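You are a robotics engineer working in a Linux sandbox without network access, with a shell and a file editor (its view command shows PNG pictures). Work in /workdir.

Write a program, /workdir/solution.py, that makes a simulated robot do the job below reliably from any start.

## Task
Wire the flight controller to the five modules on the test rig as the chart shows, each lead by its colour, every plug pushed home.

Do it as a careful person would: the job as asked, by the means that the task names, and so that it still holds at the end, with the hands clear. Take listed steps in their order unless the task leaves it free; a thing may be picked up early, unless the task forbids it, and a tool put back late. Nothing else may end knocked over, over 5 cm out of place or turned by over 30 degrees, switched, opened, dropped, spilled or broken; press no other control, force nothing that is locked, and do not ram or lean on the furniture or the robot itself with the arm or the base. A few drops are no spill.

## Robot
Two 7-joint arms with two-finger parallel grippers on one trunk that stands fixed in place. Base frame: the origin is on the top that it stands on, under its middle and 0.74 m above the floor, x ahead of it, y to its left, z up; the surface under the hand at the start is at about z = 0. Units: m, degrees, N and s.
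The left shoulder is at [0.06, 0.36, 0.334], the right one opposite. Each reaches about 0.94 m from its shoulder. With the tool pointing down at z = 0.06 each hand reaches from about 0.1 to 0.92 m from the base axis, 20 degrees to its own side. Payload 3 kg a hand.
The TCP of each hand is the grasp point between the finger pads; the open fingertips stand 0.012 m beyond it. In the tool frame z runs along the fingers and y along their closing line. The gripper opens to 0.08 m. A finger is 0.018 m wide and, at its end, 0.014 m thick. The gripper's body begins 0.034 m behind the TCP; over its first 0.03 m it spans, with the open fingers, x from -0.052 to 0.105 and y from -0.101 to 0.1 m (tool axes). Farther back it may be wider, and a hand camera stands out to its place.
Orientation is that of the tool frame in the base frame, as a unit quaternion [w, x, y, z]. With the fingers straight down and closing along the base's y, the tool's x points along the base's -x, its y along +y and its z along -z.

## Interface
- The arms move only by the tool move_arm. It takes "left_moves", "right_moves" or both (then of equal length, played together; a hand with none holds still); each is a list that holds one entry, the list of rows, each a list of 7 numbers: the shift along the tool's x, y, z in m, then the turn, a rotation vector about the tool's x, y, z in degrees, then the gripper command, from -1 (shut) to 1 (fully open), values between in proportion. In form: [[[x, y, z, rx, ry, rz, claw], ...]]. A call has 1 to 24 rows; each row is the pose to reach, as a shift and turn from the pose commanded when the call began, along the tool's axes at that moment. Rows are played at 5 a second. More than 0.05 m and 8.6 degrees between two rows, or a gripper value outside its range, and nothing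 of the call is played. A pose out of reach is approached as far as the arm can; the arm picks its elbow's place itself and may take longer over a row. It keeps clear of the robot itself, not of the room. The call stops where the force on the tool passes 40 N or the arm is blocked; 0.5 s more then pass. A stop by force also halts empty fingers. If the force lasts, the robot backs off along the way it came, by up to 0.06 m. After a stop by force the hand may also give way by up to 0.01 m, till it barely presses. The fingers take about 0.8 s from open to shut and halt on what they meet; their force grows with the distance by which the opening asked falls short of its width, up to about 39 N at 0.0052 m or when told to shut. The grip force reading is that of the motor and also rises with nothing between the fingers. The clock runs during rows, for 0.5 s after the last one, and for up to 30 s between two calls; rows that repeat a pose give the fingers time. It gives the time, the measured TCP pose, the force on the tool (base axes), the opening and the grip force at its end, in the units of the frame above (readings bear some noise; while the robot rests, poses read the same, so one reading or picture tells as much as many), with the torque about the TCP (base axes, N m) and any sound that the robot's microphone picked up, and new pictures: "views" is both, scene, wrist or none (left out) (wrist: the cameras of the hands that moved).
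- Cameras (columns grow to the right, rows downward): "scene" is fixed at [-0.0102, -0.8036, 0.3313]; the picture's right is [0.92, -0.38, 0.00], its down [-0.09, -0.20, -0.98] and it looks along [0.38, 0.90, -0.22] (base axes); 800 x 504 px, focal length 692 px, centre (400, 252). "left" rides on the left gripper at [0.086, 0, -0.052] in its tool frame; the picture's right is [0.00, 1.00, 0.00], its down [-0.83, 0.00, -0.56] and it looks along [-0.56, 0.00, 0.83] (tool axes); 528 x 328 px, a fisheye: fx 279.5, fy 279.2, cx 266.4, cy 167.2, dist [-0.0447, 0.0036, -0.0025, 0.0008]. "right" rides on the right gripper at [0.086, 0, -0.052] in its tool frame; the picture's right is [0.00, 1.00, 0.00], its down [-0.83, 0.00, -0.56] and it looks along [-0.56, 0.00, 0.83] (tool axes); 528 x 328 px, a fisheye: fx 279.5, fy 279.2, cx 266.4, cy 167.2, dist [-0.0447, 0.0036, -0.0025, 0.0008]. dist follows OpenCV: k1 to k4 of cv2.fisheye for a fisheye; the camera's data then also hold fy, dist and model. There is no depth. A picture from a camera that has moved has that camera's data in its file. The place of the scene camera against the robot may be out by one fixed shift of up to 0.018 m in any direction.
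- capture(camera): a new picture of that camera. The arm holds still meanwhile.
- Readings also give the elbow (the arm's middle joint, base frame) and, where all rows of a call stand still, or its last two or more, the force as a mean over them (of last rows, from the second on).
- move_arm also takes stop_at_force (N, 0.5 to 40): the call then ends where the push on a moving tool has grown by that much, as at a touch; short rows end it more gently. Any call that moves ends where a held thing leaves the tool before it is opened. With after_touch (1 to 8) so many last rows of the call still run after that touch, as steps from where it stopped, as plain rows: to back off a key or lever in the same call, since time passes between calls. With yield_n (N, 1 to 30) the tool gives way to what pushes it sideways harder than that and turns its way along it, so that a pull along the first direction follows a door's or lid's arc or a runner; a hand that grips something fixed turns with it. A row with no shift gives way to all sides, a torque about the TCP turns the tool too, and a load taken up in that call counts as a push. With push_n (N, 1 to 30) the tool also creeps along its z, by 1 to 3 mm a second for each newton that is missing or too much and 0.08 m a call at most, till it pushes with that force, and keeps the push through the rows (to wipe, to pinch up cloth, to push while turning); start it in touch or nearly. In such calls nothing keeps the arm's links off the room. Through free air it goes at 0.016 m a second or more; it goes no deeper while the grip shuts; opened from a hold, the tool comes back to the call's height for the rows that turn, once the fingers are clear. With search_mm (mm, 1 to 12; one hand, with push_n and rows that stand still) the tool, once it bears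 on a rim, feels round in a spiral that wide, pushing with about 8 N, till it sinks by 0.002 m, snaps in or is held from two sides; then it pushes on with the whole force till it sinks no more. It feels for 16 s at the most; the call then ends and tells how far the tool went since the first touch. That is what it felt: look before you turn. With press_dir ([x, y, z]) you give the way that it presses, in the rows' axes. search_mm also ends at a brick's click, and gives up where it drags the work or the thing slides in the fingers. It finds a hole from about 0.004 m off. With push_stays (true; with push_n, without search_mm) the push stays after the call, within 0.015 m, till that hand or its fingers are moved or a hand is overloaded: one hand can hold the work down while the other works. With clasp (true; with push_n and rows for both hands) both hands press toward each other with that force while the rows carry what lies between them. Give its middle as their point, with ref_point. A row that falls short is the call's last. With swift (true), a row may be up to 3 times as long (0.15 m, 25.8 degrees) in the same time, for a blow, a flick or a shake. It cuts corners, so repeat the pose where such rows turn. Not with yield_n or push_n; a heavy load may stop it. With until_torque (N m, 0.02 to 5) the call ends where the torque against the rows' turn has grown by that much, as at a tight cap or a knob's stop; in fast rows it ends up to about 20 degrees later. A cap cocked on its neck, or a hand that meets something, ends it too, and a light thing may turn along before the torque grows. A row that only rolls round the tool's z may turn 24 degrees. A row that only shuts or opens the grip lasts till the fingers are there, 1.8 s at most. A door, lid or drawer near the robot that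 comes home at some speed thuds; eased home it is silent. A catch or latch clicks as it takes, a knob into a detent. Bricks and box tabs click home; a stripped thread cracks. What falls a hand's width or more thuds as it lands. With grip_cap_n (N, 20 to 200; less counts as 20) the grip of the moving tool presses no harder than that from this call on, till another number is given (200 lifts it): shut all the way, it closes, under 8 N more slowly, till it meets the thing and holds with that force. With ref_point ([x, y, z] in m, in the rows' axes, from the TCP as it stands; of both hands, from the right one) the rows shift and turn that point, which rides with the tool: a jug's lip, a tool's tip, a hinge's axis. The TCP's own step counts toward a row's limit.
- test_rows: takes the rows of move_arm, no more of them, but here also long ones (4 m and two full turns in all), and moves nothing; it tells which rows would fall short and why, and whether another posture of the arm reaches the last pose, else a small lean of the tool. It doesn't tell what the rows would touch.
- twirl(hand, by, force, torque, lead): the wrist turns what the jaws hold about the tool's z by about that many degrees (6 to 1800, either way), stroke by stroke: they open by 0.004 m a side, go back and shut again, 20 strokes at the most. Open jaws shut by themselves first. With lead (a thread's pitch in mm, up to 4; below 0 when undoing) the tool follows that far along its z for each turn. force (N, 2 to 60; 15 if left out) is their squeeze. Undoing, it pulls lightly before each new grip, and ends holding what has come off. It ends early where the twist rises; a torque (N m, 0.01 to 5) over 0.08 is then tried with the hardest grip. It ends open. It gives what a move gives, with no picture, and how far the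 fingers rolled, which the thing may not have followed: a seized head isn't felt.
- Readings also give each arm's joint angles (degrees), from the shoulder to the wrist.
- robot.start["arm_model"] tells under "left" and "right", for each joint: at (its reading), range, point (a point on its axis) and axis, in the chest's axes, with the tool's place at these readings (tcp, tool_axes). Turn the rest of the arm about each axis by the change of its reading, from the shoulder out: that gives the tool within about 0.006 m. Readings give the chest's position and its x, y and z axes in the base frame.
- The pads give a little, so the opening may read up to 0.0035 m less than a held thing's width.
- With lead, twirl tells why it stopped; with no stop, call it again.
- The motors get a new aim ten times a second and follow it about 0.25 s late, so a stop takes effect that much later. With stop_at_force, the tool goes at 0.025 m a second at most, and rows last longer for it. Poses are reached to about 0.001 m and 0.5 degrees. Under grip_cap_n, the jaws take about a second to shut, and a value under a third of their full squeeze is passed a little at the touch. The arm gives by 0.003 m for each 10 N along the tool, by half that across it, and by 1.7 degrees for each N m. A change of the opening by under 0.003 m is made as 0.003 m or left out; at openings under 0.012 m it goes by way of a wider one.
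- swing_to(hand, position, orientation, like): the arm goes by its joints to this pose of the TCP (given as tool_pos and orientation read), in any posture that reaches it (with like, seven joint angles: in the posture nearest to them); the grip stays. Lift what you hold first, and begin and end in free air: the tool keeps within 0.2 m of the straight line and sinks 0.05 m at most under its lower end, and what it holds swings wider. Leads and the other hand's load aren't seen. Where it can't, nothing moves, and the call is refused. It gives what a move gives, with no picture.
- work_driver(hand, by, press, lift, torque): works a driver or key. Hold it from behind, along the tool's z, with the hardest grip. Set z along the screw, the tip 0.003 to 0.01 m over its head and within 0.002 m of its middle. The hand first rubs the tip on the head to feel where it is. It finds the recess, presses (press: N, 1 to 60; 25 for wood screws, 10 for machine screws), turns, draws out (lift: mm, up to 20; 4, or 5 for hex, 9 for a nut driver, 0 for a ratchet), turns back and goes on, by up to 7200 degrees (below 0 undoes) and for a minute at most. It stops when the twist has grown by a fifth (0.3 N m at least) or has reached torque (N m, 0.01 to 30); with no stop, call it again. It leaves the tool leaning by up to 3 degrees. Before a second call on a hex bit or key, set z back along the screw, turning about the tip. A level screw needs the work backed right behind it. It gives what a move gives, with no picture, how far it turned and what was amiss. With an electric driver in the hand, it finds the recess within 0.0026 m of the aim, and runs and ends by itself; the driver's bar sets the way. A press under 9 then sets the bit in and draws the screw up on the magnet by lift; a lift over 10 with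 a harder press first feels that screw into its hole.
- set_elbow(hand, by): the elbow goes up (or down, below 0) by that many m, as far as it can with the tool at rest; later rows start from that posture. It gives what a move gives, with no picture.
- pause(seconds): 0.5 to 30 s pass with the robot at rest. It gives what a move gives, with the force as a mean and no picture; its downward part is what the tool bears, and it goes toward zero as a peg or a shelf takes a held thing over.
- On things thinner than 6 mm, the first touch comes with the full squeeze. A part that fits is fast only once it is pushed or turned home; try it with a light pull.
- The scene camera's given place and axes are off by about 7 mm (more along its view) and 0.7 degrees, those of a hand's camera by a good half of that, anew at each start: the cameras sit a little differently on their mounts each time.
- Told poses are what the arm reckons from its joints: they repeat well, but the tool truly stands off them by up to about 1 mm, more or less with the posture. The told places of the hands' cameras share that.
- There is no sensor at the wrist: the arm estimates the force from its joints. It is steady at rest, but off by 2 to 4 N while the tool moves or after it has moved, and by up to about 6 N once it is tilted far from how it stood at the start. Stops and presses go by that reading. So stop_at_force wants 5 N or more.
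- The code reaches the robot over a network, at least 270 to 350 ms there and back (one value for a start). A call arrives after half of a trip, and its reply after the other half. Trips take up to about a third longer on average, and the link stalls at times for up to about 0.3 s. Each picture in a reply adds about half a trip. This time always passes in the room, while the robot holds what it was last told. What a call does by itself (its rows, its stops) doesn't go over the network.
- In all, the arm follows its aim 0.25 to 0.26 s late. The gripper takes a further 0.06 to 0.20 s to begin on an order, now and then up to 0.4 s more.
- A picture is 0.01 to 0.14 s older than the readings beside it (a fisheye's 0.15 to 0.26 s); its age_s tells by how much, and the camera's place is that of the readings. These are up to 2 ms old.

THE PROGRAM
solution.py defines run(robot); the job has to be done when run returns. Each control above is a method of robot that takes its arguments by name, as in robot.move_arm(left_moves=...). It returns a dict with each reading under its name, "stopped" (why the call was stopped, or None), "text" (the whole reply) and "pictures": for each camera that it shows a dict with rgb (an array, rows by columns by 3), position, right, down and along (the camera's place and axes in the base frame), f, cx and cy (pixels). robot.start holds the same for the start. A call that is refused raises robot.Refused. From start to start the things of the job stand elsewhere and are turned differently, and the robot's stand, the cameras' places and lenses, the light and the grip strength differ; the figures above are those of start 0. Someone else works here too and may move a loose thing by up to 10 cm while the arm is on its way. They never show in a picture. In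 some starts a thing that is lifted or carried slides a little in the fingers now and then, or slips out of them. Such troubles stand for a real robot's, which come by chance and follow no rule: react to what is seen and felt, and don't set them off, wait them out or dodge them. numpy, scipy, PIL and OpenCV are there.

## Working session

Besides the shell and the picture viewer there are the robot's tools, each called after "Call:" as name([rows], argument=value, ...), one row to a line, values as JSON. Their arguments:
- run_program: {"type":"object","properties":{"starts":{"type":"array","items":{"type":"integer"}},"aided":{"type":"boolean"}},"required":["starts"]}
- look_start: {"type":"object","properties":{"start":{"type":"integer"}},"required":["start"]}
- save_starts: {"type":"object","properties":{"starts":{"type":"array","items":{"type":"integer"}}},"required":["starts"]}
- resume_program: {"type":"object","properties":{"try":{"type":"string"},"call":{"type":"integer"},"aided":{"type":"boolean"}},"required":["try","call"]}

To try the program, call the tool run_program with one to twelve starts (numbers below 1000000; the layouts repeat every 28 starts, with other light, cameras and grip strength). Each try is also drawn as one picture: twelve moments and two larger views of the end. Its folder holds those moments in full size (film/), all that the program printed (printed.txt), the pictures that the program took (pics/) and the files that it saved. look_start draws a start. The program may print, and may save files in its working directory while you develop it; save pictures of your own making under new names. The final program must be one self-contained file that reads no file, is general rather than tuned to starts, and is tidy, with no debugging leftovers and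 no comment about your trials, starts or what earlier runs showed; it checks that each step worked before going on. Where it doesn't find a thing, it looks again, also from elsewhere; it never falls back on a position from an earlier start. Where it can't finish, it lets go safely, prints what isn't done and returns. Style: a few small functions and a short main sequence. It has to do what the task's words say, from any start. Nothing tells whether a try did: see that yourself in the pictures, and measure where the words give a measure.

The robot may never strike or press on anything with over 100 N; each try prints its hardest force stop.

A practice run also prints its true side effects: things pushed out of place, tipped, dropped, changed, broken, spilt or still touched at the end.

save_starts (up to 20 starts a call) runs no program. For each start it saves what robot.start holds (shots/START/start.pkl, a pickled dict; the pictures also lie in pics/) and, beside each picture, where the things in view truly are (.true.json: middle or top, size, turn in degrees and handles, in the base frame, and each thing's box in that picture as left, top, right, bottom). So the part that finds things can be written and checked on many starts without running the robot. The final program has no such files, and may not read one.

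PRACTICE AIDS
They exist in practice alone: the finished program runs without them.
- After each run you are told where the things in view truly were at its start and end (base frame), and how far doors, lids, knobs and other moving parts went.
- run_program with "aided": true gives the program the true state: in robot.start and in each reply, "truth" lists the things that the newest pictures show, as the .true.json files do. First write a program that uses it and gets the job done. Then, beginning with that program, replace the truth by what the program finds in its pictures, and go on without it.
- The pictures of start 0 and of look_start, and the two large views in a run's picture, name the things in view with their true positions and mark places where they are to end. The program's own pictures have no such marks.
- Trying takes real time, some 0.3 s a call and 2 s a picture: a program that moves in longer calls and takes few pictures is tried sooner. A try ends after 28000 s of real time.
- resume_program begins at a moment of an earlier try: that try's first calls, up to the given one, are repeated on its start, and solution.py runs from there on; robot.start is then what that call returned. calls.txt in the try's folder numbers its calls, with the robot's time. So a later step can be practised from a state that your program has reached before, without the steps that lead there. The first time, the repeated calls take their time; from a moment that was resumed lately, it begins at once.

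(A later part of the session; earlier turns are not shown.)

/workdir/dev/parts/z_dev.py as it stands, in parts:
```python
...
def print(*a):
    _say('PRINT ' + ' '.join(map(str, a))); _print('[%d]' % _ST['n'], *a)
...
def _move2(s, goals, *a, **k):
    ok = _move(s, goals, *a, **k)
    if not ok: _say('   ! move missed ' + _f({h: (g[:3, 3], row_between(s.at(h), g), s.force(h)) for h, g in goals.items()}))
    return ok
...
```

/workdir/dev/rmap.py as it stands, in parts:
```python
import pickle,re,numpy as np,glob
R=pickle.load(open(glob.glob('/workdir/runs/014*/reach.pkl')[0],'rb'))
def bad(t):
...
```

Call:
run_program(starts=[33,44,28,30,37,45])

```text
start 33: the program ran to its end; ended at 1397 s after 649 calls; force stops 0; side effects: none; picture: runs/015_start33/film.png
truly, at the start (base frame, m): yellow lead middle [0.299, -0.241, 0.003]; yellow plug middle [0.388, -0.156, 0.007], turned -71.0 degrees; yellow plug middle [0.422, -0.254, 0.007], turned -71.0 degrees; blue lead middle [0.272, 0.217, 0.003]; blue plug middle [0.352, 0.31, 0.007], turned -66.0 degrees; blue plug middle [0.396, 0.216, 0.007], turned -66.0 degrees; red lead middle [0.212, 0.078, 0.003]; red plug middle [0.317, 0.143, 0.007], turned -83.0 degrees; red plug middle [0.329, 0.039, 0.007], turned -83.0 degrees; green lead middle [0.238, -0.438, 0.003]; green plug middle [0.324, -0.349, 0.007], turned -69.0 degrees; green plug middle [0.361, -0.446, 0.007], turned -69.0 degrees; white lead middle [0.302, -0.058, 0.003]; white plug middle [0.402, 0.015, 0.007], turned -78.0 degrees; white plug middle [0.423, -0.087, 0.007], turned -78.0 degrees; wiring chart middle [0.669, -0.05, 0.133], turned -90.0 degrees
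truly, at the end (base frame, m): yellow lead middle [0.355, -0.065, 0.015]; yellow plug middle [0.452, 0.055, 0.036], turned -90.0 degrees; yellow plug middle [0.452, -0.185, 0.036], turned -90.0 degrees; blue lead middle [0.349, 0.117, 0.017]; blue plug middle [0.452, 0.22, 0.036], turned -90.0 degrees; blue plug middle [0.452, 0.015, 0.036], turned -91.0 degrees; red lead middle [0.371, -0.182, 0.024]; red plug middle [0.451, -0.026, 0.036], turned -86.0 degrees; red plug middle [0.452, -0.335, 0.036], turned -91.0 degrees; green lead middle [0.348, 0.035, 0.019]; green plug middle [0.452, 0.135, 0.036], turned -89.0 degrees; green plug middle [0.452, -0.065, 0.036], turned -90.0 degrees; white lead middle [0.344, -0.186, 0.016]; white plug middle [0.452, -0.105, 0.036], turned -90.0 degrees; white plug middle [0.452, -0.26, 0.036], turned -90.0 degrees
[406] Trying again: something was in the way of the fingers.
[507] Trying again: the lead held the hand back.
[648] All five leads are plugged in.
clock 1397.3 calls 649

start 44: the program ran to its end; ended at 1554 s after 727 calls; force stops 2, the hardest at 46 N; side effects: none; picture: runs/015_start44/film.png
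truly, at the start (base frame, m): yellow lead middle [0.264, -0.345, 0.003]; yellow plug middle [0.361, -0.269, 0.007], turned -77.0 degrees; yellow plug middle [0.385, -0.37, 0.007], turned -77.0 degrees; blue lead middle [0.279, 0.2, 0.003]; blue plug middle [0.398, 0.233, 0.007], turned -99.0 degrees; blue plug middle [0.381, 0.131, 0.007], turned -99.0 degrees; red lead middle [0.278, -0.013, 0.003]; red plug middle [0.362, 0.078, 0.007], turned -67.0 degrees; red plug middle [0.402, -0.018, 0.007], turned -67.0 degrees; green lead middle [0.249, -0.489, 0.003]; green plug middle [0.366, -0.447, 0.007], turned -95.0 degrees; green plug middle [0.357, -0.55, 0.007], turned -95.0 degrees; white lead middle [0.258, -0.187, 0.003]; white plug middle [0.359, -0.116, 0.007], turned -80.0 degrees; white plug middle [0.378, -0.218, 0.007], turned -80.0 degrees; wiring chart middle [0.664, -0.13, 0.133], turned -89.0 degrees
truly, at the end (base frame, m): yellow lead middle [0.386, -0.175, 0.038]; yellow plug middle [0.451, -0.046, 0.036], turned -88.0 degrees; yellow plug middle [0.451, -0.286, 0.036], turned -88.0 degrees; blue lead middle [0.349, 0.02, 0.017]; blue plug middle [0.452, 0.12, 0.035], turned -90.0 degrees; blue plug middle [0.452, -0.085, 0.036], turned -90.0 degrees; red lead middle [0.373, -0.279, 0.02]; red plug middle [0.452, -0.126, 0.036], turned -89.0 degrees; red plug middle [0.452, -0.435, 0.036], turned -91.0 degrees; green lead middle [0.365, -0.055, 0.031]; green plug middle [0.452, -0.165, 0.036], turned -91.0 degrees; green plug middle [0.452, 0.035, 0.036], turned -90.0 degrees; white lead middle [0.361, -0.262, 0.036]; white plug middle [0.452, -0.205, 0.036], turned -90.0 degrees; white plug middle [0.451, -0.36, 0.036], turned -90.0 degrees
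[206] Trying again: the lead held the hand back.
[232] Trying again: the white plug has turned in the fingers.
[259] Trying again: the white plug has turned in the fingers.
[271] Trying again: the white lead offers no hold.
[326] Trying again: the lead held the hand back.
[388] Trying again: something was in the way of the fingers.
[657] Trying again: the lead held the hand back.
[726] All five leads are plugged in.
clock 1553.8 calls 727

start 28: the program ran to its end; ended at 2156 s after 1101 calls; force stops 0; side effects: none; picture: runs/015_start28/film.png
truly, at the start (base frame, m): yellow lead middle [0.162, -0.032, 0.003]; yellow plug middle [0.277, 0.013, 0.007], turned -94.0 degrees; yellow plug middle [0.27, -0.091, 0.007], turned -94.0 degrees; blue lead middle [0.137, 0.163, 0.004]; blue plug middle [0.224, 0.254, 0.007], turned -68.0 degrees; blue plug middle [0.259, 0.156, 0.007], turned -68.0 degrees; red lead middle [0.237, 0.146, 0.003]; red plug middle [0.346, 0.205, 0.007], turned -87.0 degrees; red plug middle [0.352, 0.101, 0.007], turned -86.0 degrees; green lead middle [0.236, -0.216, 0.003]; green plug middle [0.359, -0.2, 0.007], turned -107.0 degrees; green plug middle [0.328, -0.299, 0.007], turned -107.0 degrees; white lead middle [0.254, -0.047, 0.009]; white plug middle [0.348, 0.028, 0.007], turned -76.0 degrees; white plug middle [0.372, -0.073, 0.007], turned -76.0 degrees; wiring chart middle [0.619, 0.0, 0.133], turned -90.0 degrees
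truly, at the end (base frame, m): yellow lead middle [0.296, -0.072, 0.025]; yellow plug middle [0.359, 0.068, 0.009], turned 59.0 degrees; yellow plug middle [0.401, -0.136, 0.036], turned -88.0 degrees; blue lead middle [0.24, 0.099, 0.009]; blue plug middle [0.228, 0.251, 0.007], turned -29.0 degrees; blue plug middle [0.402, 0.065, 0.036], turned -89.0 degrees; red lead middle [0.331, -0.112, 0.018]; red plug middle [0.401, 0.024, 0.036], turned -88.0 degrees; red plug middle [0.4, -0.283, 0.036], turned -95.0 degrees; green lead middle [0.28, 0.069, 0.01]; green plug middle [0.402, 0.185, 0.036], turned -90.0 degrees; green plug middle [0.324, -0.088, 0.008], turned -134.0 degrees; white lead middle [0.335, -0.075, 0.021]; white plug middle [0.402, -0.055, 0.036], turned -89.0 degrees; white plug middle [0.401, -0.209, 0.036], turned -95.0 degrees
[233] Trying again: something was in the way of the fingers.
[249] Trying again: something was in the way of the fingers.
[370] Trying again: the lead held the hand back.
[433] Trying again: the yellow plug is no longer where it was.
[439] Trying again: the yellow plug is no longer where it was.
[462] Trying again: the lead held the hand back.
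[491] Trying again: the green plug has turned in the fingers.
[521] Trying again: the yellow plug is no longer where it was.
[539] Trying again: the fingers did not close on the cord.
[545] Trying again: the yellow plug is no longer where it was.
[655] Trying again: the blue lead offers no hold.
[735] Trying again: the blue lead offers no hold.
[769] Trying again: the blue lead offers no hold.
[849] Trying again: the blue lead offers no hold.
[929] Trying again: the blue lead offers no hold.
[963] Trying again: the blue lead offers no hold.
[1077] Trying again: the lead held the hand back.
[1098] Trying again: the lead held the hand back.
[1100] Not plugged in: GPS module, CAM, RX.
clock 2156.3 calls 1101

start 30: the program ran to its end; ended at 1678 s after 1167 calls; force stops 5, the hardest at 56 N; side effects: none; picture: runs/015_start30/film.png
truly, at the start (base frame, m): yellow lead middle [0.207, -0.174, 0.004]; yellow plug middle [0.33, -0.188, 0.007], turned -121.0 degrees; yellow plug middle [0.276, -0.276, 0.007], turned -123.0 degrees; blue lead middle [0.239, 0.099, 0.004]; blue plug middle [0.352, 0.149, 0.007], turned -91.0 degrees; blue plug middle [0.351, 0.045, 0.007], turned -91.0 degrees; red lead middle [0.266, 0.057, 0.003]; red plug middle [0.383, 0.1, 0.007], turned -93.0 degrees; red plug middle [0.374, -0.004, 0.007], turned -95.0 degrees; green lead middle [0.245, -0.303, 0.003]; green plug middle [0.363, -0.265, 0.007], turned -97.0 degrees; green plug middle [0.351, -0.368, 0.007], turned -97.0 degrees; white lead middle [0.275, -0.117, 0.003]; white plug middle [0.374, -0.043, 0.007], turned -78.0 degrees; white plug middle [0.395, -0.145, 0.007], turned -78.0 degrees; wiring chart middle [0.669, -0.1, 0.133], turned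 -90.0 degrees
truly, at the end (base frame, m): yellow lead middle [0.319, -0.048, 0.017]; yellow plug middle [0.402, -0.1, 0.007], turned 107.0 degrees; yellow plug middle [0.452, 0.005, 0.036], turned -89.0 degrees; blue lead middle [0.349, 0.069, 0.019]; blue plug middle [0.452, 0.17, 0.036], turned -90.0 degrees; blue plug middle [0.452, -0.035, 0.035], turned -90.0 degrees; red lead middle [0.3, -0.071, 0.019]; red plug middle [0.452, -0.075, 0.036], turned -90.0 degrees; red plug middle [0.302, -0.195, 0.007], turned -127.0 degrees; green lead middle [0.348, -0.019, 0.016]; green plug middle [0.452, 0.085, 0.036], turned -89.0 degrees; green plug middle [0.452, -0.115, 0.036], turned -90.0 degrees; white lead middle [0.192, -0.164, 0.003]; white plug middle [0.203, -0.03, 0.007], turned -36.0 degrees; white plug middle [0.343, -0.157, 0.007], turned -72.0 degrees
[348] Trying again: the fingers did not close on the yellow plug's sides.
[366] Trying again: the fingers did not close on the yellow plug's sides.
[424] Trying again: the lead held the hand back.
[440] Trying again: something was in the way of the fingers.
[553] Trying again: the red plug is no longer where it was.
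[619] Trying again: the red plug is no longer where it was.
[625] Trying again: the red plug is no longer where it was.
[691] Trying again: the red plug is no longer where it was.
[757] Trying again: the red plug is no longer where it was.
[763] Trying again: the red plug is no longer where it was.
[823] Trying again: the lead held the hand back.
[836] Trying again: something was in the way of the fingers.
[928] Trying again: the red lead offers no hold.
[1020] Trying again: the red lead offers no hold.
[1052] Trying again: the red lead offers no hold.
[1064] Trying again: something was in the way of the fingers.
[1099] Trying again: the yellow plug has turned in the fingers.
[1166] Not plugged in: VTX, CAMERA, VIDEO, POWER.
clock 1678.2 calls 1167

start 37: the program ran to its end; ended at 1243 s after 573 calls; force stops 0; side effects: none; picture: runs/015_start37/film.png
truly, at the start (base frame, m): yellow lead middle [0.227, -0.183, 0.003]; yellow plug middle [0.345, -0.147, 0.007], turned -98.0 degrees; yellow plug middle [0.331, -0.25, 0.007], turned -98.0 degrees; blue lead middle [0.191, 0.157, 0.003]; blue plug middle [0.298, 0.219, 0.007], turned -85.0 degrees; blue plug middle [0.308, 0.115, 0.007], turned -85.0 degrees; red lead middle [0.238, 0.021, 0.004]; red plug middle [0.348, 0.063, 0.007], turned -97.0 degrees; red plug middle [0.352, -0.038, 0.007], turned -95.0 degrees; green lead middle [0.294, -0.306, 0.003]; green plug middle [0.42, -0.305, 0.007], turned -116.0 degrees; green plug middle [0.374, -0.399, 0.007], turned -116.0 degrees; white lead middle [0.284, 0.008, 0.003]; white plug middle [0.413, 0.042, 0.007], turned -97.0 degrees; white plug middle [0.373, -0.065, 0.007], turned -96.0 degrees; wiring chart middle [0.669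, -0.05, 0.133], turned -90.0 degrees
truly, at the end (base frame, m): yellow lead middle [0.355, -0.067, 0.015]; yellow plug middle [0.452, 0.055, 0.036], turned -89.0 degrees; yellow plug middle [0.452, -0.185, 0.036], turned -90.0 degrees; blue lead middle [0.349, 0.118, 0.017]; blue plug middle [0.452, 0.22, 0.036], turned -90.0 degrees; blue plug middle [0.452, 0.015, 0.036], turned -91.0 degrees; red lead middle [0.373, -0.178, 0.021]; red plug middle [0.452, -0.025, 0.036], turned -90.0 degrees; red plug middle [0.452, -0.334, 0.036], turned -92.0 degrees; green lead middle [0.36, 0.002, 0.024]; green plug middle [0.452, 0.135, 0.036], turned -88.0 degrees; green plug middle [0.451, -0.065, 0.036], turned -89.0 degrees; white lead middle [0.348, -0.164, 0.017]; white plug middle [0.452, -0.105, 0.036], turned -90.0 degrees; white plug middle [0.452, -0.26, 0.036], turned -90.0 degrees
[109] Trying again: something was in the way of the fingers.
[139] Trying again: something was in the way of the fingers.
[206] Trying again: the lead held the hand back.
[537] Trying again: the lead held the hand back.
[572] All five leads are plugged in.
clock 1243.0 calls 573

start 45: the program ran to its end; ended at 1702 s after 754 calls; force stops 1, the hardest at 46 N; side effects: none; picture: runs/015_start45/film.png
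truly, at the start (base frame, m): yellow lead middle [0.199, -0.202, 0.005]; yellow plug middle [0.294, -0.129, 0.007], turned -75.0 degrees; yellow plug middle [0.325, -0.239, 0.007], turned -91.0 degrees; blue lead middle [0.164, 0.106, 0.004]; blue plug middle [0.256, 0.187, 0.007], turned -73.0 degrees; blue plug middle [0.287, 0.088, 0.008], turned -74.0 degrees; red lead middle [0.253, 0.102, 0.009]; red plug middle [0.362, 0.136, 0.007], turned -113.0 degrees; red plug middle [0.322, 0.04, 0.007], turned -113.0 degrees; green lead middle [0.242, -0.204, 0.004]; green plug middle [0.364, -0.185, 0.007], turned -103.0 degrees; green plug middle [0.335, -0.286, 0.007], turned -103.0 degrees; white lead middle [0.299, -0.028, 0.003]; white plug middle [0.413, 0.023, 0.007], turned -92.0 degrees; white plug middle [0.409, -0.08, 0.007], turned -92.0 degrees; wiring chart middle [0.669, -0.05, 0.133], turned -90.0 degrees
truly, at the end (base frame, m): yellow lead middle [0.357, -0.075, 0.018]; yellow plug middle [0.452, 0.054, 0.036], turned -88.0 degrees; yellow plug middle [0.452, -0.185, 0.036], turned -91.0 degrees; blue lead middle [0.335, -0.002, 0.031]; blue plug middle [0.452, 0.015, 0.036], turned -90.0 degrees; blue plug middle [0.43, -0.067, 0.013], turned -124.0 degrees; red lead middle [0.385, -0.186, 0.032]; red plug middle [0.452, -0.026, 0.036], turned -88.0 degrees; red plug middle [0.452, -0.334, 0.036], turned -93.0 degrees; green lead middle [0.36, 0.002, 0.033]; green plug middle [0.451, 0.134, 0.036], turned 94.0 degrees; green plug middle [0.45, -0.066, 0.037], turned -87.0 degrees; white lead middle [0.353, -0.159, 0.018]; white plug middle [0.451, -0.104, 0.035], turned -94.0 degrees; white plug middle [0.452, -0.26, 0.036], turned -91.0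 degrees
[344] Trying again: the fingers did not close on the cord.
[364] Trying again: the fingers did not close on the cord.
[384] Trying again: the fingers did not close on the cord.
[403] Trying again: the fingers did not close on the green plug's sides.
[517] Trying again: something was in the way of the fingers.
[533] Trying again: something was in the way of the fingers.
[549] Trying again: something was in the way of the fingers.
[565] Trying again: something was in the way of the fingers.
[581] Trying again: something was in the way of the fingers.
[597] Trying again: something was in the way of the fingers.
[613] Trying again: something was in the way of the fingers.
[629] Trying again: something was in the way of the fingers.
[645] Trying again: something was in the way of the fingers.
[664] Trying again: the lead held the hand back.
[680] Trying again: something was in the way of the fingers.
[696] Trying again: something was in the way of the fingers.
[712] Trying again: something was in the way of the fingers.
[728] Trying again: something was in the way of the fingers.
[751] Trying again: the lead held the hand back.
[753] Not plugged in: GPS module.
clock 1701.4 calls 754
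```

```bash
cd /workdir; ls runs | tail -7
```

```text
014_start5
015_start28
015_start30
015_start33
015_start37
015_start44
015_start45
```

```bash
cd /workdir; cat > dev/tl.py <<'E'
import sys,re,glob
# usage: tl.py RUN [from to] : one line per cycle
d=glob.glob('/workdir/runs/'+sys.argv[1]+('*' if '_' not in sys.argv[1] else ''))[0]
a,b=(int(sys.argv[2]),int(sys.argv[3])) if len(sys.argv)>3 else (0,9999)
line='';nt=0;pu=[]
def flush():
    global line,nt,pu
    if line: print(line+(' tests-%d'%nt if nt else ''))
    line='';nt=0
for l in open(d+'/notes.txt'):
    n=int(l.split()[0]); t=l.split(None,1)[1].strip()
    if not a<=n<=b: continue
    t=re.sub(r' s[\d.]+\)',')',t)
    if t.startswith('survey'):
        flush(); o=re.search(r'outs:\((.*?)\)',t).group(1).split(); line='%d %s L%s'%(n,''.join('.' if x=='None' else '#' for x in o),re.search(r'latched:(\S+)',t).group(1))
    elif t.startswith('options'): line+=' '+re.search(r'order:(\S+)',t).group(1)+' '+re.search(r'step:\((.*?)\) loose',t).group(1).replace(' False','').replace(' None',' -').replace(' True','~')
    elif t.startswith('pick'): line+=' '+re.search(r'grasp:(\S+)',t).group(1).replace('left','L').replace('right','R')+(' crowd'+re.search(r'crowd:(.*)',t).group(1) if '[0 0]' not in t else '')+(' e'+re.search(r'entry:(\S+)',t).group(1) if not re.search(r'entry:-?0 ',t) else '')
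    elif t.startswith(('gripped','pinched')):
        w=float(re.search(r'width:(\S+)',t).group(1))*1e3
        if abs(w-17.1)>.5: line+=' %s%.1f'%(t[0],w)
    elif t.startswith('held'):
        m=re.search(r'back:\[(\S+) (\S+)\] pitch:(\S+)',t); 
        if max(abs(float(m.group(1))),abs(float(m.group(2))))>2.2 or abs(float(m.group(3)))>5: line+=' held(%s,%s,%s)'%m.groups()
    elif t.startswith('sight') and 'None' in t: line+=' nohole'
    elif t.startswith('feel'): line+=' feel'+re.search(r'depth:(\S+)',t).group(1)
    elif t.startswith('push'):
        pu.append(t)
        if 'snap:True' in t: line+=' SNAP%d/%s'%(len(pu),re.search(r'force:\[(\S+)',t).group(1)); pu=[]
    elif t.startswith('! test_rows'): nt+=1
    elif t.startswith('! move missed'):
        m=re.search(r'missed (\w)\w+:\(\[(.*?)\] \[(.*?)\] \[(.*?)\]',t); g,w,f=([float(x) for x in m.group(i).split()] for i in (2,3,4))
        line+=' [%d>%d,%d,%d short%d F%d,%d,%d]'%(n,*[x*1e3 for x in g],1e3*sum(x*x for x in w[:3])**.5,*f)
    elif t.startswith('! move_arm'):
        if 'limit at' in t: line+=' !!'+re.search(r'limit at (\d+)',t).group(1)+'N'
        elif 'changed by' in t: line+=' !f'
        elif 'out of reach' in t: line+=' !reach('+(re.search(r': ([^:;]*); short',t) or re.search('(.)',t)).group(1)[-18:]+')'
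        elif 'heard' not in t: line+=' !'+t[11:70]
        if 'heard' in t: line+=' '+re.search(r"heard[^']*",t).group(0)
    elif t.startswith('swing'): line+=' SWING'
    elif t.startswith('PRINT'): line+=' => '+t[6:].replace('Trying again: ','')[:34]
flush()
E
for s in 33 44 37; do echo == $s; python3 dev/tl.py 015_start$s 30 9999; done
```

```text
== 33
37 .......... L0 ywrgb w(-42,-36,14) w(-200,-36,7) - L/25/0
60 .......... L0 ywrgb w(-172,-66,-18) w(-200,-66,-9) - L/4/0
83 .......... L0 ywrgb w(-64,63,3) w(-190,43,2) - L/4/0
105 .......... L0 ywrgb y(-77,-106,19) y(-110,-106,9) 2~ L/12/0 nohole nohole nohole SNAP7/-15.4
142 ..#....... L1 ywrgb w(-170,-56,-5) w(-240,-46,-2) - SWING L/4/0 crowd[0 0.27] !f [158>-244,-46,14 short4 F0,0,0]
166 ..#....... L1 ywrgb y(-250,-130,-82) y(-130,-130,-35) 7 SWING L/12/0 nohole nohole nohole SNAP8/-22.5
204 ..#....#.. L2 wrgb w(-234,-45,-1) w(-240,-45,-1) 8 SWING L/22/0 nohole nohole nohole SNAP7/-17.9
240 ..#....##. L3 wrgb w(-177,12,9) w(-190,2,4) 6 SWING L/12/0 nohole nohole nohole SNAP7/-19.4
277 ..#...###. L4 rgb r(-135,74,1) r(-180,74,0) 9~ SWING L/12/0 crowd[0 0.3] nohole nohole nohole SNAP8/-22 tests-8
328 ..#...#### L5 rgb r(-191,-8,84) r(-180,-78,35) 4 L/12/0 nohole nohole nohole SNAP5/-10.3
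362 ..#.#.#### L6 gb g(-143,-300,22) g(-110,-300,11) 1~ SWING SWING !reach(s at the shoulder)) L/-10/0 !reach(meet the other arm) [402>-141,-298,80 short10 F0,0,0] => something was in the way of the fi tests-21
408 ..#.#.#### L6 gb g(-143,-299,22) g(-110,-299,11) 1~ SWING SWING !reach(s at the shoulder)) L/-10/0 tests-21
465 ..#.#.#### L6 gb g(-110,-300,12) g(-110,-300,6) 1~ SWING !reach(s at the shoulder)) [472>-60,-300,150 short22 F-1,0,0] SWING p4.9 !reach(t the robot's body) [501>-171,-311,75 short41 F-1,0,0] !reach(t the robot's body) [503>-171,-312,68 short32 F-1,0,0] !reach(s at the shoulder)) [504>-171,-312,80 short44 F-1,0,0] !reach(s at the shoulder)) [505>-170,-312,80 short44 F-1,0,0] !reach(t the robot's body) [506>-60,-312,220 short214 F-1,0,0] => the lead held the hand back. !reach(t the robot's body) [508>-30,350,260 short371 F0,1,0] tests-13
509 ..#.#.#... L6 bg b(-68,267,26) b(-110,267,13) 3~ R/12/0 SNAP5/-11.6
543 ..###.#### L7 bg b(-119,335,63) b(-110,305,32) 0 R/25/0 SNAP6/-15.9
575 #.###.#### L8 g g(-148,-299,20) g(-110,-299,10) 1~ L/12/0 nohole nohole nohole SNAP6/-14.1
612 #####.#### L9 g g(-202,-144,-71) g(-200,-14,-35) 5 L/12/0 crowd[0.04 0] nohole nohole nohole SNAP7/-16.9
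648 ########## L10 => All five leads are plugged in.
== 44
37 .......... L0 wyrgb y(-81,-221,11) y(-110,-241,6) - R/4/0
60 .......... L0 wyrgb y(-105,-119,13) y(-130,-29,7) - SWING L/4/0
85 .......... L0 wyrgb w(-87,-67,12) w(-110,-77,6) 8 L/22/0 SNAP5/-9.9
115 ........#. L1 wyrgb w(-103,31,39) w(-110,31,19) 6 L/12/0 SNAP7/-20.3
148 ......#.#. L2 yrgb y(-109,-240,-16) y(-110,-250,-8) 7 !reach(e arm is stretched) [149>-50,-240,220 short39 F0,0,0] !reach(e arm is stretched) [154>-59,-240,150 short83 F0,0,0] L/22/0 SNAP7/-18.8 tests-1
183 ......###. L3 yrgb y(-99,-49,33) y(-120,-49,17) 2 L/12/0 crowd[0 0.07] !f [196>-55,105,75 short85 F2,-6,-3] !f [200>-87,27,130 short41 F1,-3,-2] !f [201>-75,27,130 short25 F1,-5,-4] !f [202>-63,27,130 short13 F0,-8,-8] !f [203>-51,27,130 short11 F0,-6,-7] !!45N [204>-59,25,160 short23 F0,-7,-9] !!46N [205>-60,27,220 short74 F0,-6,-9] => the lead held the hand back. heard: pop
208 .......##. L2 wyrgb w(-54,-46,1) w(-130,-26,0) 6 L/12/0 crowd[0.03 0] held(-1.05,-0.45,23.8) nohole !f [226>-136,-25,15 short3 F0,0,1] => the white plug has turned in the f
234 .......##. L2 wyrgb w(-122,-23,37) w(-150,-3,18) 6 L/12/0 crowd[0 0.1] held(-0.9,-0.15,19.2) nohole !f [253>-196,25,15 short4 F-1,0,1] => the white plug has turned in the f
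261 .......##. L2 wyrgb w(-133,-2,24) w(-150,8,12) 6 => the white lead offers no hold.
273 .......##. L2 ywrgb y(-23,-4,21) y(-180,16,10) 2 L/25/-20 SNAP6/-16.1
306 ..#....##. L3 rwgb r(-63,131,23) r(-110,131,11) 9~ R/12/0 !reach(s at the shoulder)) [320>-170,-264,75 short135 F0,0,1] !reach(s at the shoulder)) [321>-170,-129,22 short53 F0,0,2] !reach(s at the shoulder)) [325>-60,-129,220 short169 F0,-1,0] => the lead held the hand back. !reach(s at the shoulder)) [327>-30,350,260 short466 F0,-1,0] !reach(s at the shoulder)) [328>-30,120,260 short649 F0,0,0]
328 ..#....##. L3 grwb g(-104,-290,3) g(-120,-380,2) 1~ !reach(s at the shoulder)) [329>-164,831,330 short63 F0,0,0] !reach(s at the shoulder)) !reach(s at the shoulder)) !reach(s at the shoulder)) [340>-50,-250,220 short910 F0,0,0] !reach(s at the shoulder)) [349>-164,831,330 short152 F0,0,0] !reach(s at the shoulder)) [355>-54,-289,150 short199 F1,0,2] R/25/0 crowd[0 0.44] !f [364>-128,-380,16 short9 F0,0,3] !reach(s at the shoulder)) [369>-60,-380,220 short87 F1,0,0] !reach(s at the shoulder)) [371>-30,350,260 short315 F0,-1,0] !reach(s at the shoulder)) [372>-30,120,260 short497 F0,-1,0] tests-14
372 .......##. L3 gb g(-113,-379,-12) g(-110,-329,-6) 1~ !reach(s at the shoulder)) [373>-165,-529,330 short224 F0,1,1] SWING R/12/0 crowd[0 0.44] !f [383>-118,-379,18 short8 F0,1,2] => something was in the way of the fi
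390 ..#....##. L3 rwgb r(-142,141,48) r(-150,111,24) 4 L/12/0 nohole SNAP6/-13.1
423 ..#.#..##. L4 rwgb r(-166,-147,-21) r(-110,-147,-11) 9 L/4/0 crowd[0 0.08] !f [469>-114,-146,14 short3 F1,-1,0] tests-24
477 ..#.#..##. L4 rwgb r(-117,-160,-17) r(-110,-150,-8) 9 R/12/0 crowd[0 0.1] SNAP5/-11.9
509 ..#.#..### L5 bwg b(-83,280,-10) b(-110,280,-5) 3~ R/12/0 SNAP5/-10.5
541 ..###..### L6 bwg b(-107,321,55) b(-120,311,28) 0 R/25/0 SNAP6/-18.9
573 #.###..### L7 gw g(-114,-381,-14) g(-110,-331,-7) 1~ p5.0
597 #.###..### L7 wg w(-95,-118,-38) w(-110,-118,-19) 6 SWING L/12/0 held(1.95,1.95,-6.2) nohole held(-3,-1.5,5) nohole held(-3,-2.4,6.8) nohole SNAP8/-24.1
636 #.###.#### L8 g g(-113,-331,-5) g(-110,-331,-2) 1~ R/12/0 !reach(s at the shoulder)) [650>-55,185,75 short20 F-1,0,1] !reach(s at the shoulder)) [654>-75,180,130 short48 F0,0,1] !reach(s at the shoulder)) [655>-75,179,160 short69 F1,1,1] !reach(s at the shoulder)) [656>-60,180,220 short127 F0,0,1] => the lead held the hand back. !reach(s at the shoulder)) [658>-30,350,260 short465 F0,0,0] !reach(s at the shoulder)) [659>-30,120,260 short611 F0,0,0]
659 #.###.##.. L8 g g(-66,180,11) g(-250,180,6) 5 !reach(s at the shoulder)) [660>-165,-529,330 short484 F0,2,1] SWING L/12/0 SNAP6/-12.9
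693 #.######## L9 g g(-199,-105,-63) g(-110,-85,-31) 1 L/12/0 nohole SNAP6/-13.2
726 ########## L10 => All five leads are plugged in.
== 37
37 .......... L0 wrybg y(-121,-97,-7) y(-200,-67,-4) - L/4/0
59 .......... L0 wrybg y(-135,-201,-9) y(-120,-271,-5) - L/4/0 crowd[0 0.17] !f [73>-124,-271,14 short3 F1,0,1]
81 .......... L0 wrybg w(-92,-14,-2) w(-150,-24,-1) 8~ L/4/0 crowd[0.11 0] !f [104>-94,-14,17 short8 F0,1,0] => something was in the way of the fi tests-8
111 .......... L0 wrybg w(-92,-14,-1) w(-150,-24,-0) 8~ L/4/0 crowd[0.1 0] !f [134>-94,-15,17 short8 F0,1,0] => something was in the way of the fi tests-8
141 .......... L0 wrybg w(-92,-14,-2) w(-150,-24,-1) 8~ p2.4
164 .......... L0 rwybg g(-47,-255,-26) g(-150,-225,-13) - !reach(e arm is stretched) [169>0,-255,150 short19 F0,0,1] L/25/12
187 .......... L0 rwybg r(-113,13,-9) r(-110,13,-5) 9~ R/12/0 !reach(s at the shoulder)) [200>-170,-270,75 short95 F0,0,-1] !reach(t the robot's body) [201>-169,-175,22 short52 F0,0,-1] !reach(t the robot's body) [205>-60,-175,220 short175 F0,0,-1] => the lead held the hand back. !reach(s at the shoulder)) [207>-30,350,260 short409 F1,0,0] !reach(t the robot's body) [208>-30,120,260 short589 F1,2,1]
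208 .......... L0 yrwg y(-118,-275,-15) y(-110,-275,-8) 7 !reach(s at the shoulder)) [209>-166,-630,330 short497 F1,0,-1] SWING L/12/0 SNAP7/-15.1
242 .......#.. L1 yrwbg y(-192,-65,40) y(-150,-25,20) 2 L/12/0 crowd[0.07 0] SNAP6/-13.4
275 ..#....#.. L2 rwbg r(-128,105,28) r(-150,115,14) 4 R/12/0 crowd[0 0.04] SNAP6/-15.6
307 ..#.#..#.. L3 rwbg r(-135,-62,-13) r(-200,-62,-6) 9 R/12/0 crowd[0.02 0.35] SNAP5/-11.2
338 ..#.#..#.# L4 bwg b(-168,269,4) b(-120,259,2) 0 R/25/0 SNAP7/-19.1
371 #.#.#..#.# L5 bwg b(-148,157,-39) b(-170,157,-19) 3 R/12/0 SNAP5/-10.6
402 #.###..#.# L6 gw g(-147,-223,-10) g(-120,-223,-5) 1~ L/12/0 SNAP5/-7.9
435 #####..#.# L7 gw g(-191,-93,-81) g(-200,-13,-35) 5 L/12/0 SNAP6/-13.6
468 ######.#.# L8 w w(-97,-56,-9) w(-200,-56,-5) 8 L/22/0 crowd[0.24 0] e0.015 !f feel0.427 SNAP11/-20.2
516 ######.### L9 w w(-35,86,53) w(-200,-4,27) 6 p2.2 !f [530>-269,-38,75 short124 F6,2,-3] => the lead held the hand back.
539 ######.### L9 w w(-76,21,27) w(-190,1,13) 6 L/12/0 crowd[0 0.32] SNAP6/-16.6
572 ########## L10 => All five leads are plugged in.
```

```bash
cd /workdir; grep -E "survey|swing|gripped" runs/015_start33/notes.txt | sed -E 's/outs:\(.*\) latched:[0-9]+//; s/width:.*grasp://' | cut -c1-110 | head -52; echo; grep -E "survey|swing|gripped|move_arm" runs/015_start44/notes.txt | sed -E 's/outs:\(.*\) latched:[0-9]+//; s/width:.*grasp://; s/out of reach, approached as far as the arm can//; s/\(1 is at the shoulder\)//' | awk '$1>300 && $1<400' | cut -c1-140
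```

```text
 37 survey  J:5 7 26 119 12 79 27 | 0 -5 -5 134 -2 81 -3 t:85
 47 gripped left/25/0 J:58 36 -6 120 -57 22 118
 60 survey  J:77 10 -47 118 21 82 20 | -11 -5 7 133 -1 81 -4 t:140
 70 gripped left/4/0 J:81 33 -14 130 15 16 38
 83 survey  J:71 9 -40 118 20 82 21 | -13 -5 8 134 -1 81 -4 t:189
 93 gripped left/4/0 J:71 30 -18 137 29 12 30
105 survey  J:89 14 -60 118 25 84 17 | -17 -5 12 134 -1 81 -4 t:241
115 gripped left/12/0 J:90 46 -29 112 20 26 69
142 survey  J:142 -21 -106 119 -1 78 40 | -21 -6 16 134 -1 81 -5 t:324
144    swing left[-56.9 -25.9 3.5 145 1.9 60.3 -54.7]
154 gripped left/4/0 J:-79 -37 148 128 42 21 31
166 survey  J:-88 -15 116 117 26 85 16 | -22 -6 17 134 -1 81 -5 t:384
168    swing left[-56.2 -25.7 3 145 1.4 60.6 -54.2]
178 gripped left/12/0 J:-63 -44 143 122 75 23 -66
204 survey  J:-96 -12 125 118 23 83 18 | -24 -6 19 134 -1 81 -5 t:477
206    swing left[-57 -25.8 3.7 145 1.9 60.3 -54.9]
216 gripped left/22/0 J:-59 -39 140 140 14 5 72
240 survey  J:-94 -12 123 118 23 83 18 | -27 -6 22 133 0 81 -5 t:565
242    swing left[-57 -25.7 3.7 145 1.9 60.5 -54.8]
252 gripped left/12/0 J:-76 -32 148 143 30 9 57
277 survey  J:-96 -11 125 118 23 83 19 | -29 -6 23 133 0 81 -5 t:650
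279    swing left[-57 -25.7 3.7 145 1.5 60.8 -54.6]
300 gripped left/12/0 J:36 24 8 143 -73 13 118
328 survey  J:15 7 17 119 13 80 27 | -21 -5 15 134 -1 81 -5 t:756
338 gripped left/12/0 J:122 48 -52 129 52 43 116
362 survey  J:140 -25 -102 119 -5 78 43 | -25 -6 20 134 0 81 -5 t:826
364    swing left[-56.6 -25.7 3.3 145 1.6 60.6 -54.2]
380    swing left[-57.5 -26 4.1 145 2 60.4 -55.1]
408 survey  J:-91 -13 119 118 24 84 17 | -15 -5 10 133 -1 81 -5 t:901
410    swing left[-57.3 -25.8 3.9 145 2 60.5 -54.8]
426    swing left[-56.9 -25.9 3.6 145 1.9 60.5 -54.8]
452 gripped left/-10/0 J:-91 -70 144 62 51 61 66
465 survey  J:-93 -13 121 118 24 83 18 | -17 -5 12 134 -1 81 -5 t:1005
467    swing left[-57 -25.9 3.7 145 1.6 60.5 -54.5]
486    swing left[-56.6 -25.9 3.3 145 1.8 60.3 -54.7]
509 survey  J:-28 14 63 119 4 78 35 | -50 -8 45 134 2 81 -8 t:1081
519 gripped right/12/0 J:51 45 8 104 -32 23 61
543 survey  J:-25 13 60 119 5 78 33 | 14 -5 -18 133 -4 81 -2 t:1160
553 gripped right/25/0 J:62 49 1 104 -27 1 27
575 survey  J:-21 12 55 119 7 78 32 | 38 -8 -42 134 -6 81 0 t:1224
585 gripped left/12/0 J:62 64 15 65 -32 54 107
612 survey  J:29 6 2 119 15 80 25 | -11 -5 6 134 -2 81 -4 t:1317
622 gripped left/12/0 J:58 37 8 123 -24 8 18
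648 survey  J:52 7 -20 119 17 80 24 | -13 -5 8 134 -2 81 -4 t:1392

306 survey  J:33 17 7 105 17 81 34 | -38 -2 21 130 -7 81 -14 t:683
316 gripped right/12/0 J:9 33 27 135 -82 16 87
320    ! move_arm  ['right hand : row 4 (row 4: joint 7 at its end ; short by 0.02 m and 0.0 degrees)']
321    ! move_arm  ['right hand : row 2 (row 2: joint 7 at its end ; short by 0.004 m and 0.0 degrees)']
325    ! move_arm  ['right hand : row 1 (row 1: joint 4 at its end ; short by 0.027 m and 2.0 degrees)']
327    ! move_arm  ['right hand : row 1 (row 1: joint 4 at its end ; short by 0.017 m and 3.0 degrees)']
328    ! move_arm  ['right hand : row 1 (row 1: joint 4 at its end ; short by 0.016 m and 2.0 degrees)']
328 survey  J:-39 -32 -2 151 -4 64 -40 | -3 -4 2 173 -97 0 96 t:738
329    ! move_arm  ['right hand : row 1 (row 1: joint 4 at its end ; short by 0.034 m and 2.0 degrees)']
338    ! move_arm  ['right hand : row 1 (row 1: joint 4 at its end ; short by 0.017 m and 0.0 degrees)']
339    ! move_arm  ['right hand : row 1 (row 1: joint 4 at its end ; short by 0.018 m and 0.0 degrees)']
340    ! move_arm  ['right hand : row 1 (row 1: joint 4 at its end ; short by 0.018 m and 0.0 degrees)']
349    ! move_arm  ['right hand : row 1 (row 1: joint 4 at its end ; short by 0.035 m and 2.0 degrees)']
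355    ! move_arm  ['right hand : row 1 (row 1: joint 4 at its end ; short by 0.04 m and 7.0 degrees)']
360 gripped right/25/0 J:77 -42 -126 158 -150 21 85
364    ! move_arm stopped in row 6 (right hand): the force on the tool changed by as much as was asked; the commanded pose now lies on the r
369    ! move_arm  ['right hand : row 2 (row 2: joint 3, 7 at its end ; short by 0.011 m and 2.0 degree']
371    ! move_arm  ['right hand : row 1 (row 1: joint 3, 7 at its end ; short by 0.029 m and 5.0 degree']
372    ! move_arm  ['right hand : row 1 (row 1: joint 3, 7 at its end ; short by 0.009 m and 3.0 degree']
372 survey  J:-29 -41 11 158 5 68 -23 | 124 -6 -164 142 -157 -22 119 t:794
373    ! move_arm  ['right hand : row 1 (row 1: joint 3, 7 at its end ; short by 0.012 m and 1.0 degree']
374    swing right[-56.6 -25.6 3.3 145 1.5 60.5 -54.5]
383    ! move_arm stopped in row 4 (right hand): the force on the tool changed by as much as was asked; the commanded pose now lies on the r
390 survey  J:0 22 44 106 5 79 42 | -71 -4 53 130 -5 80 -15 t:835
```

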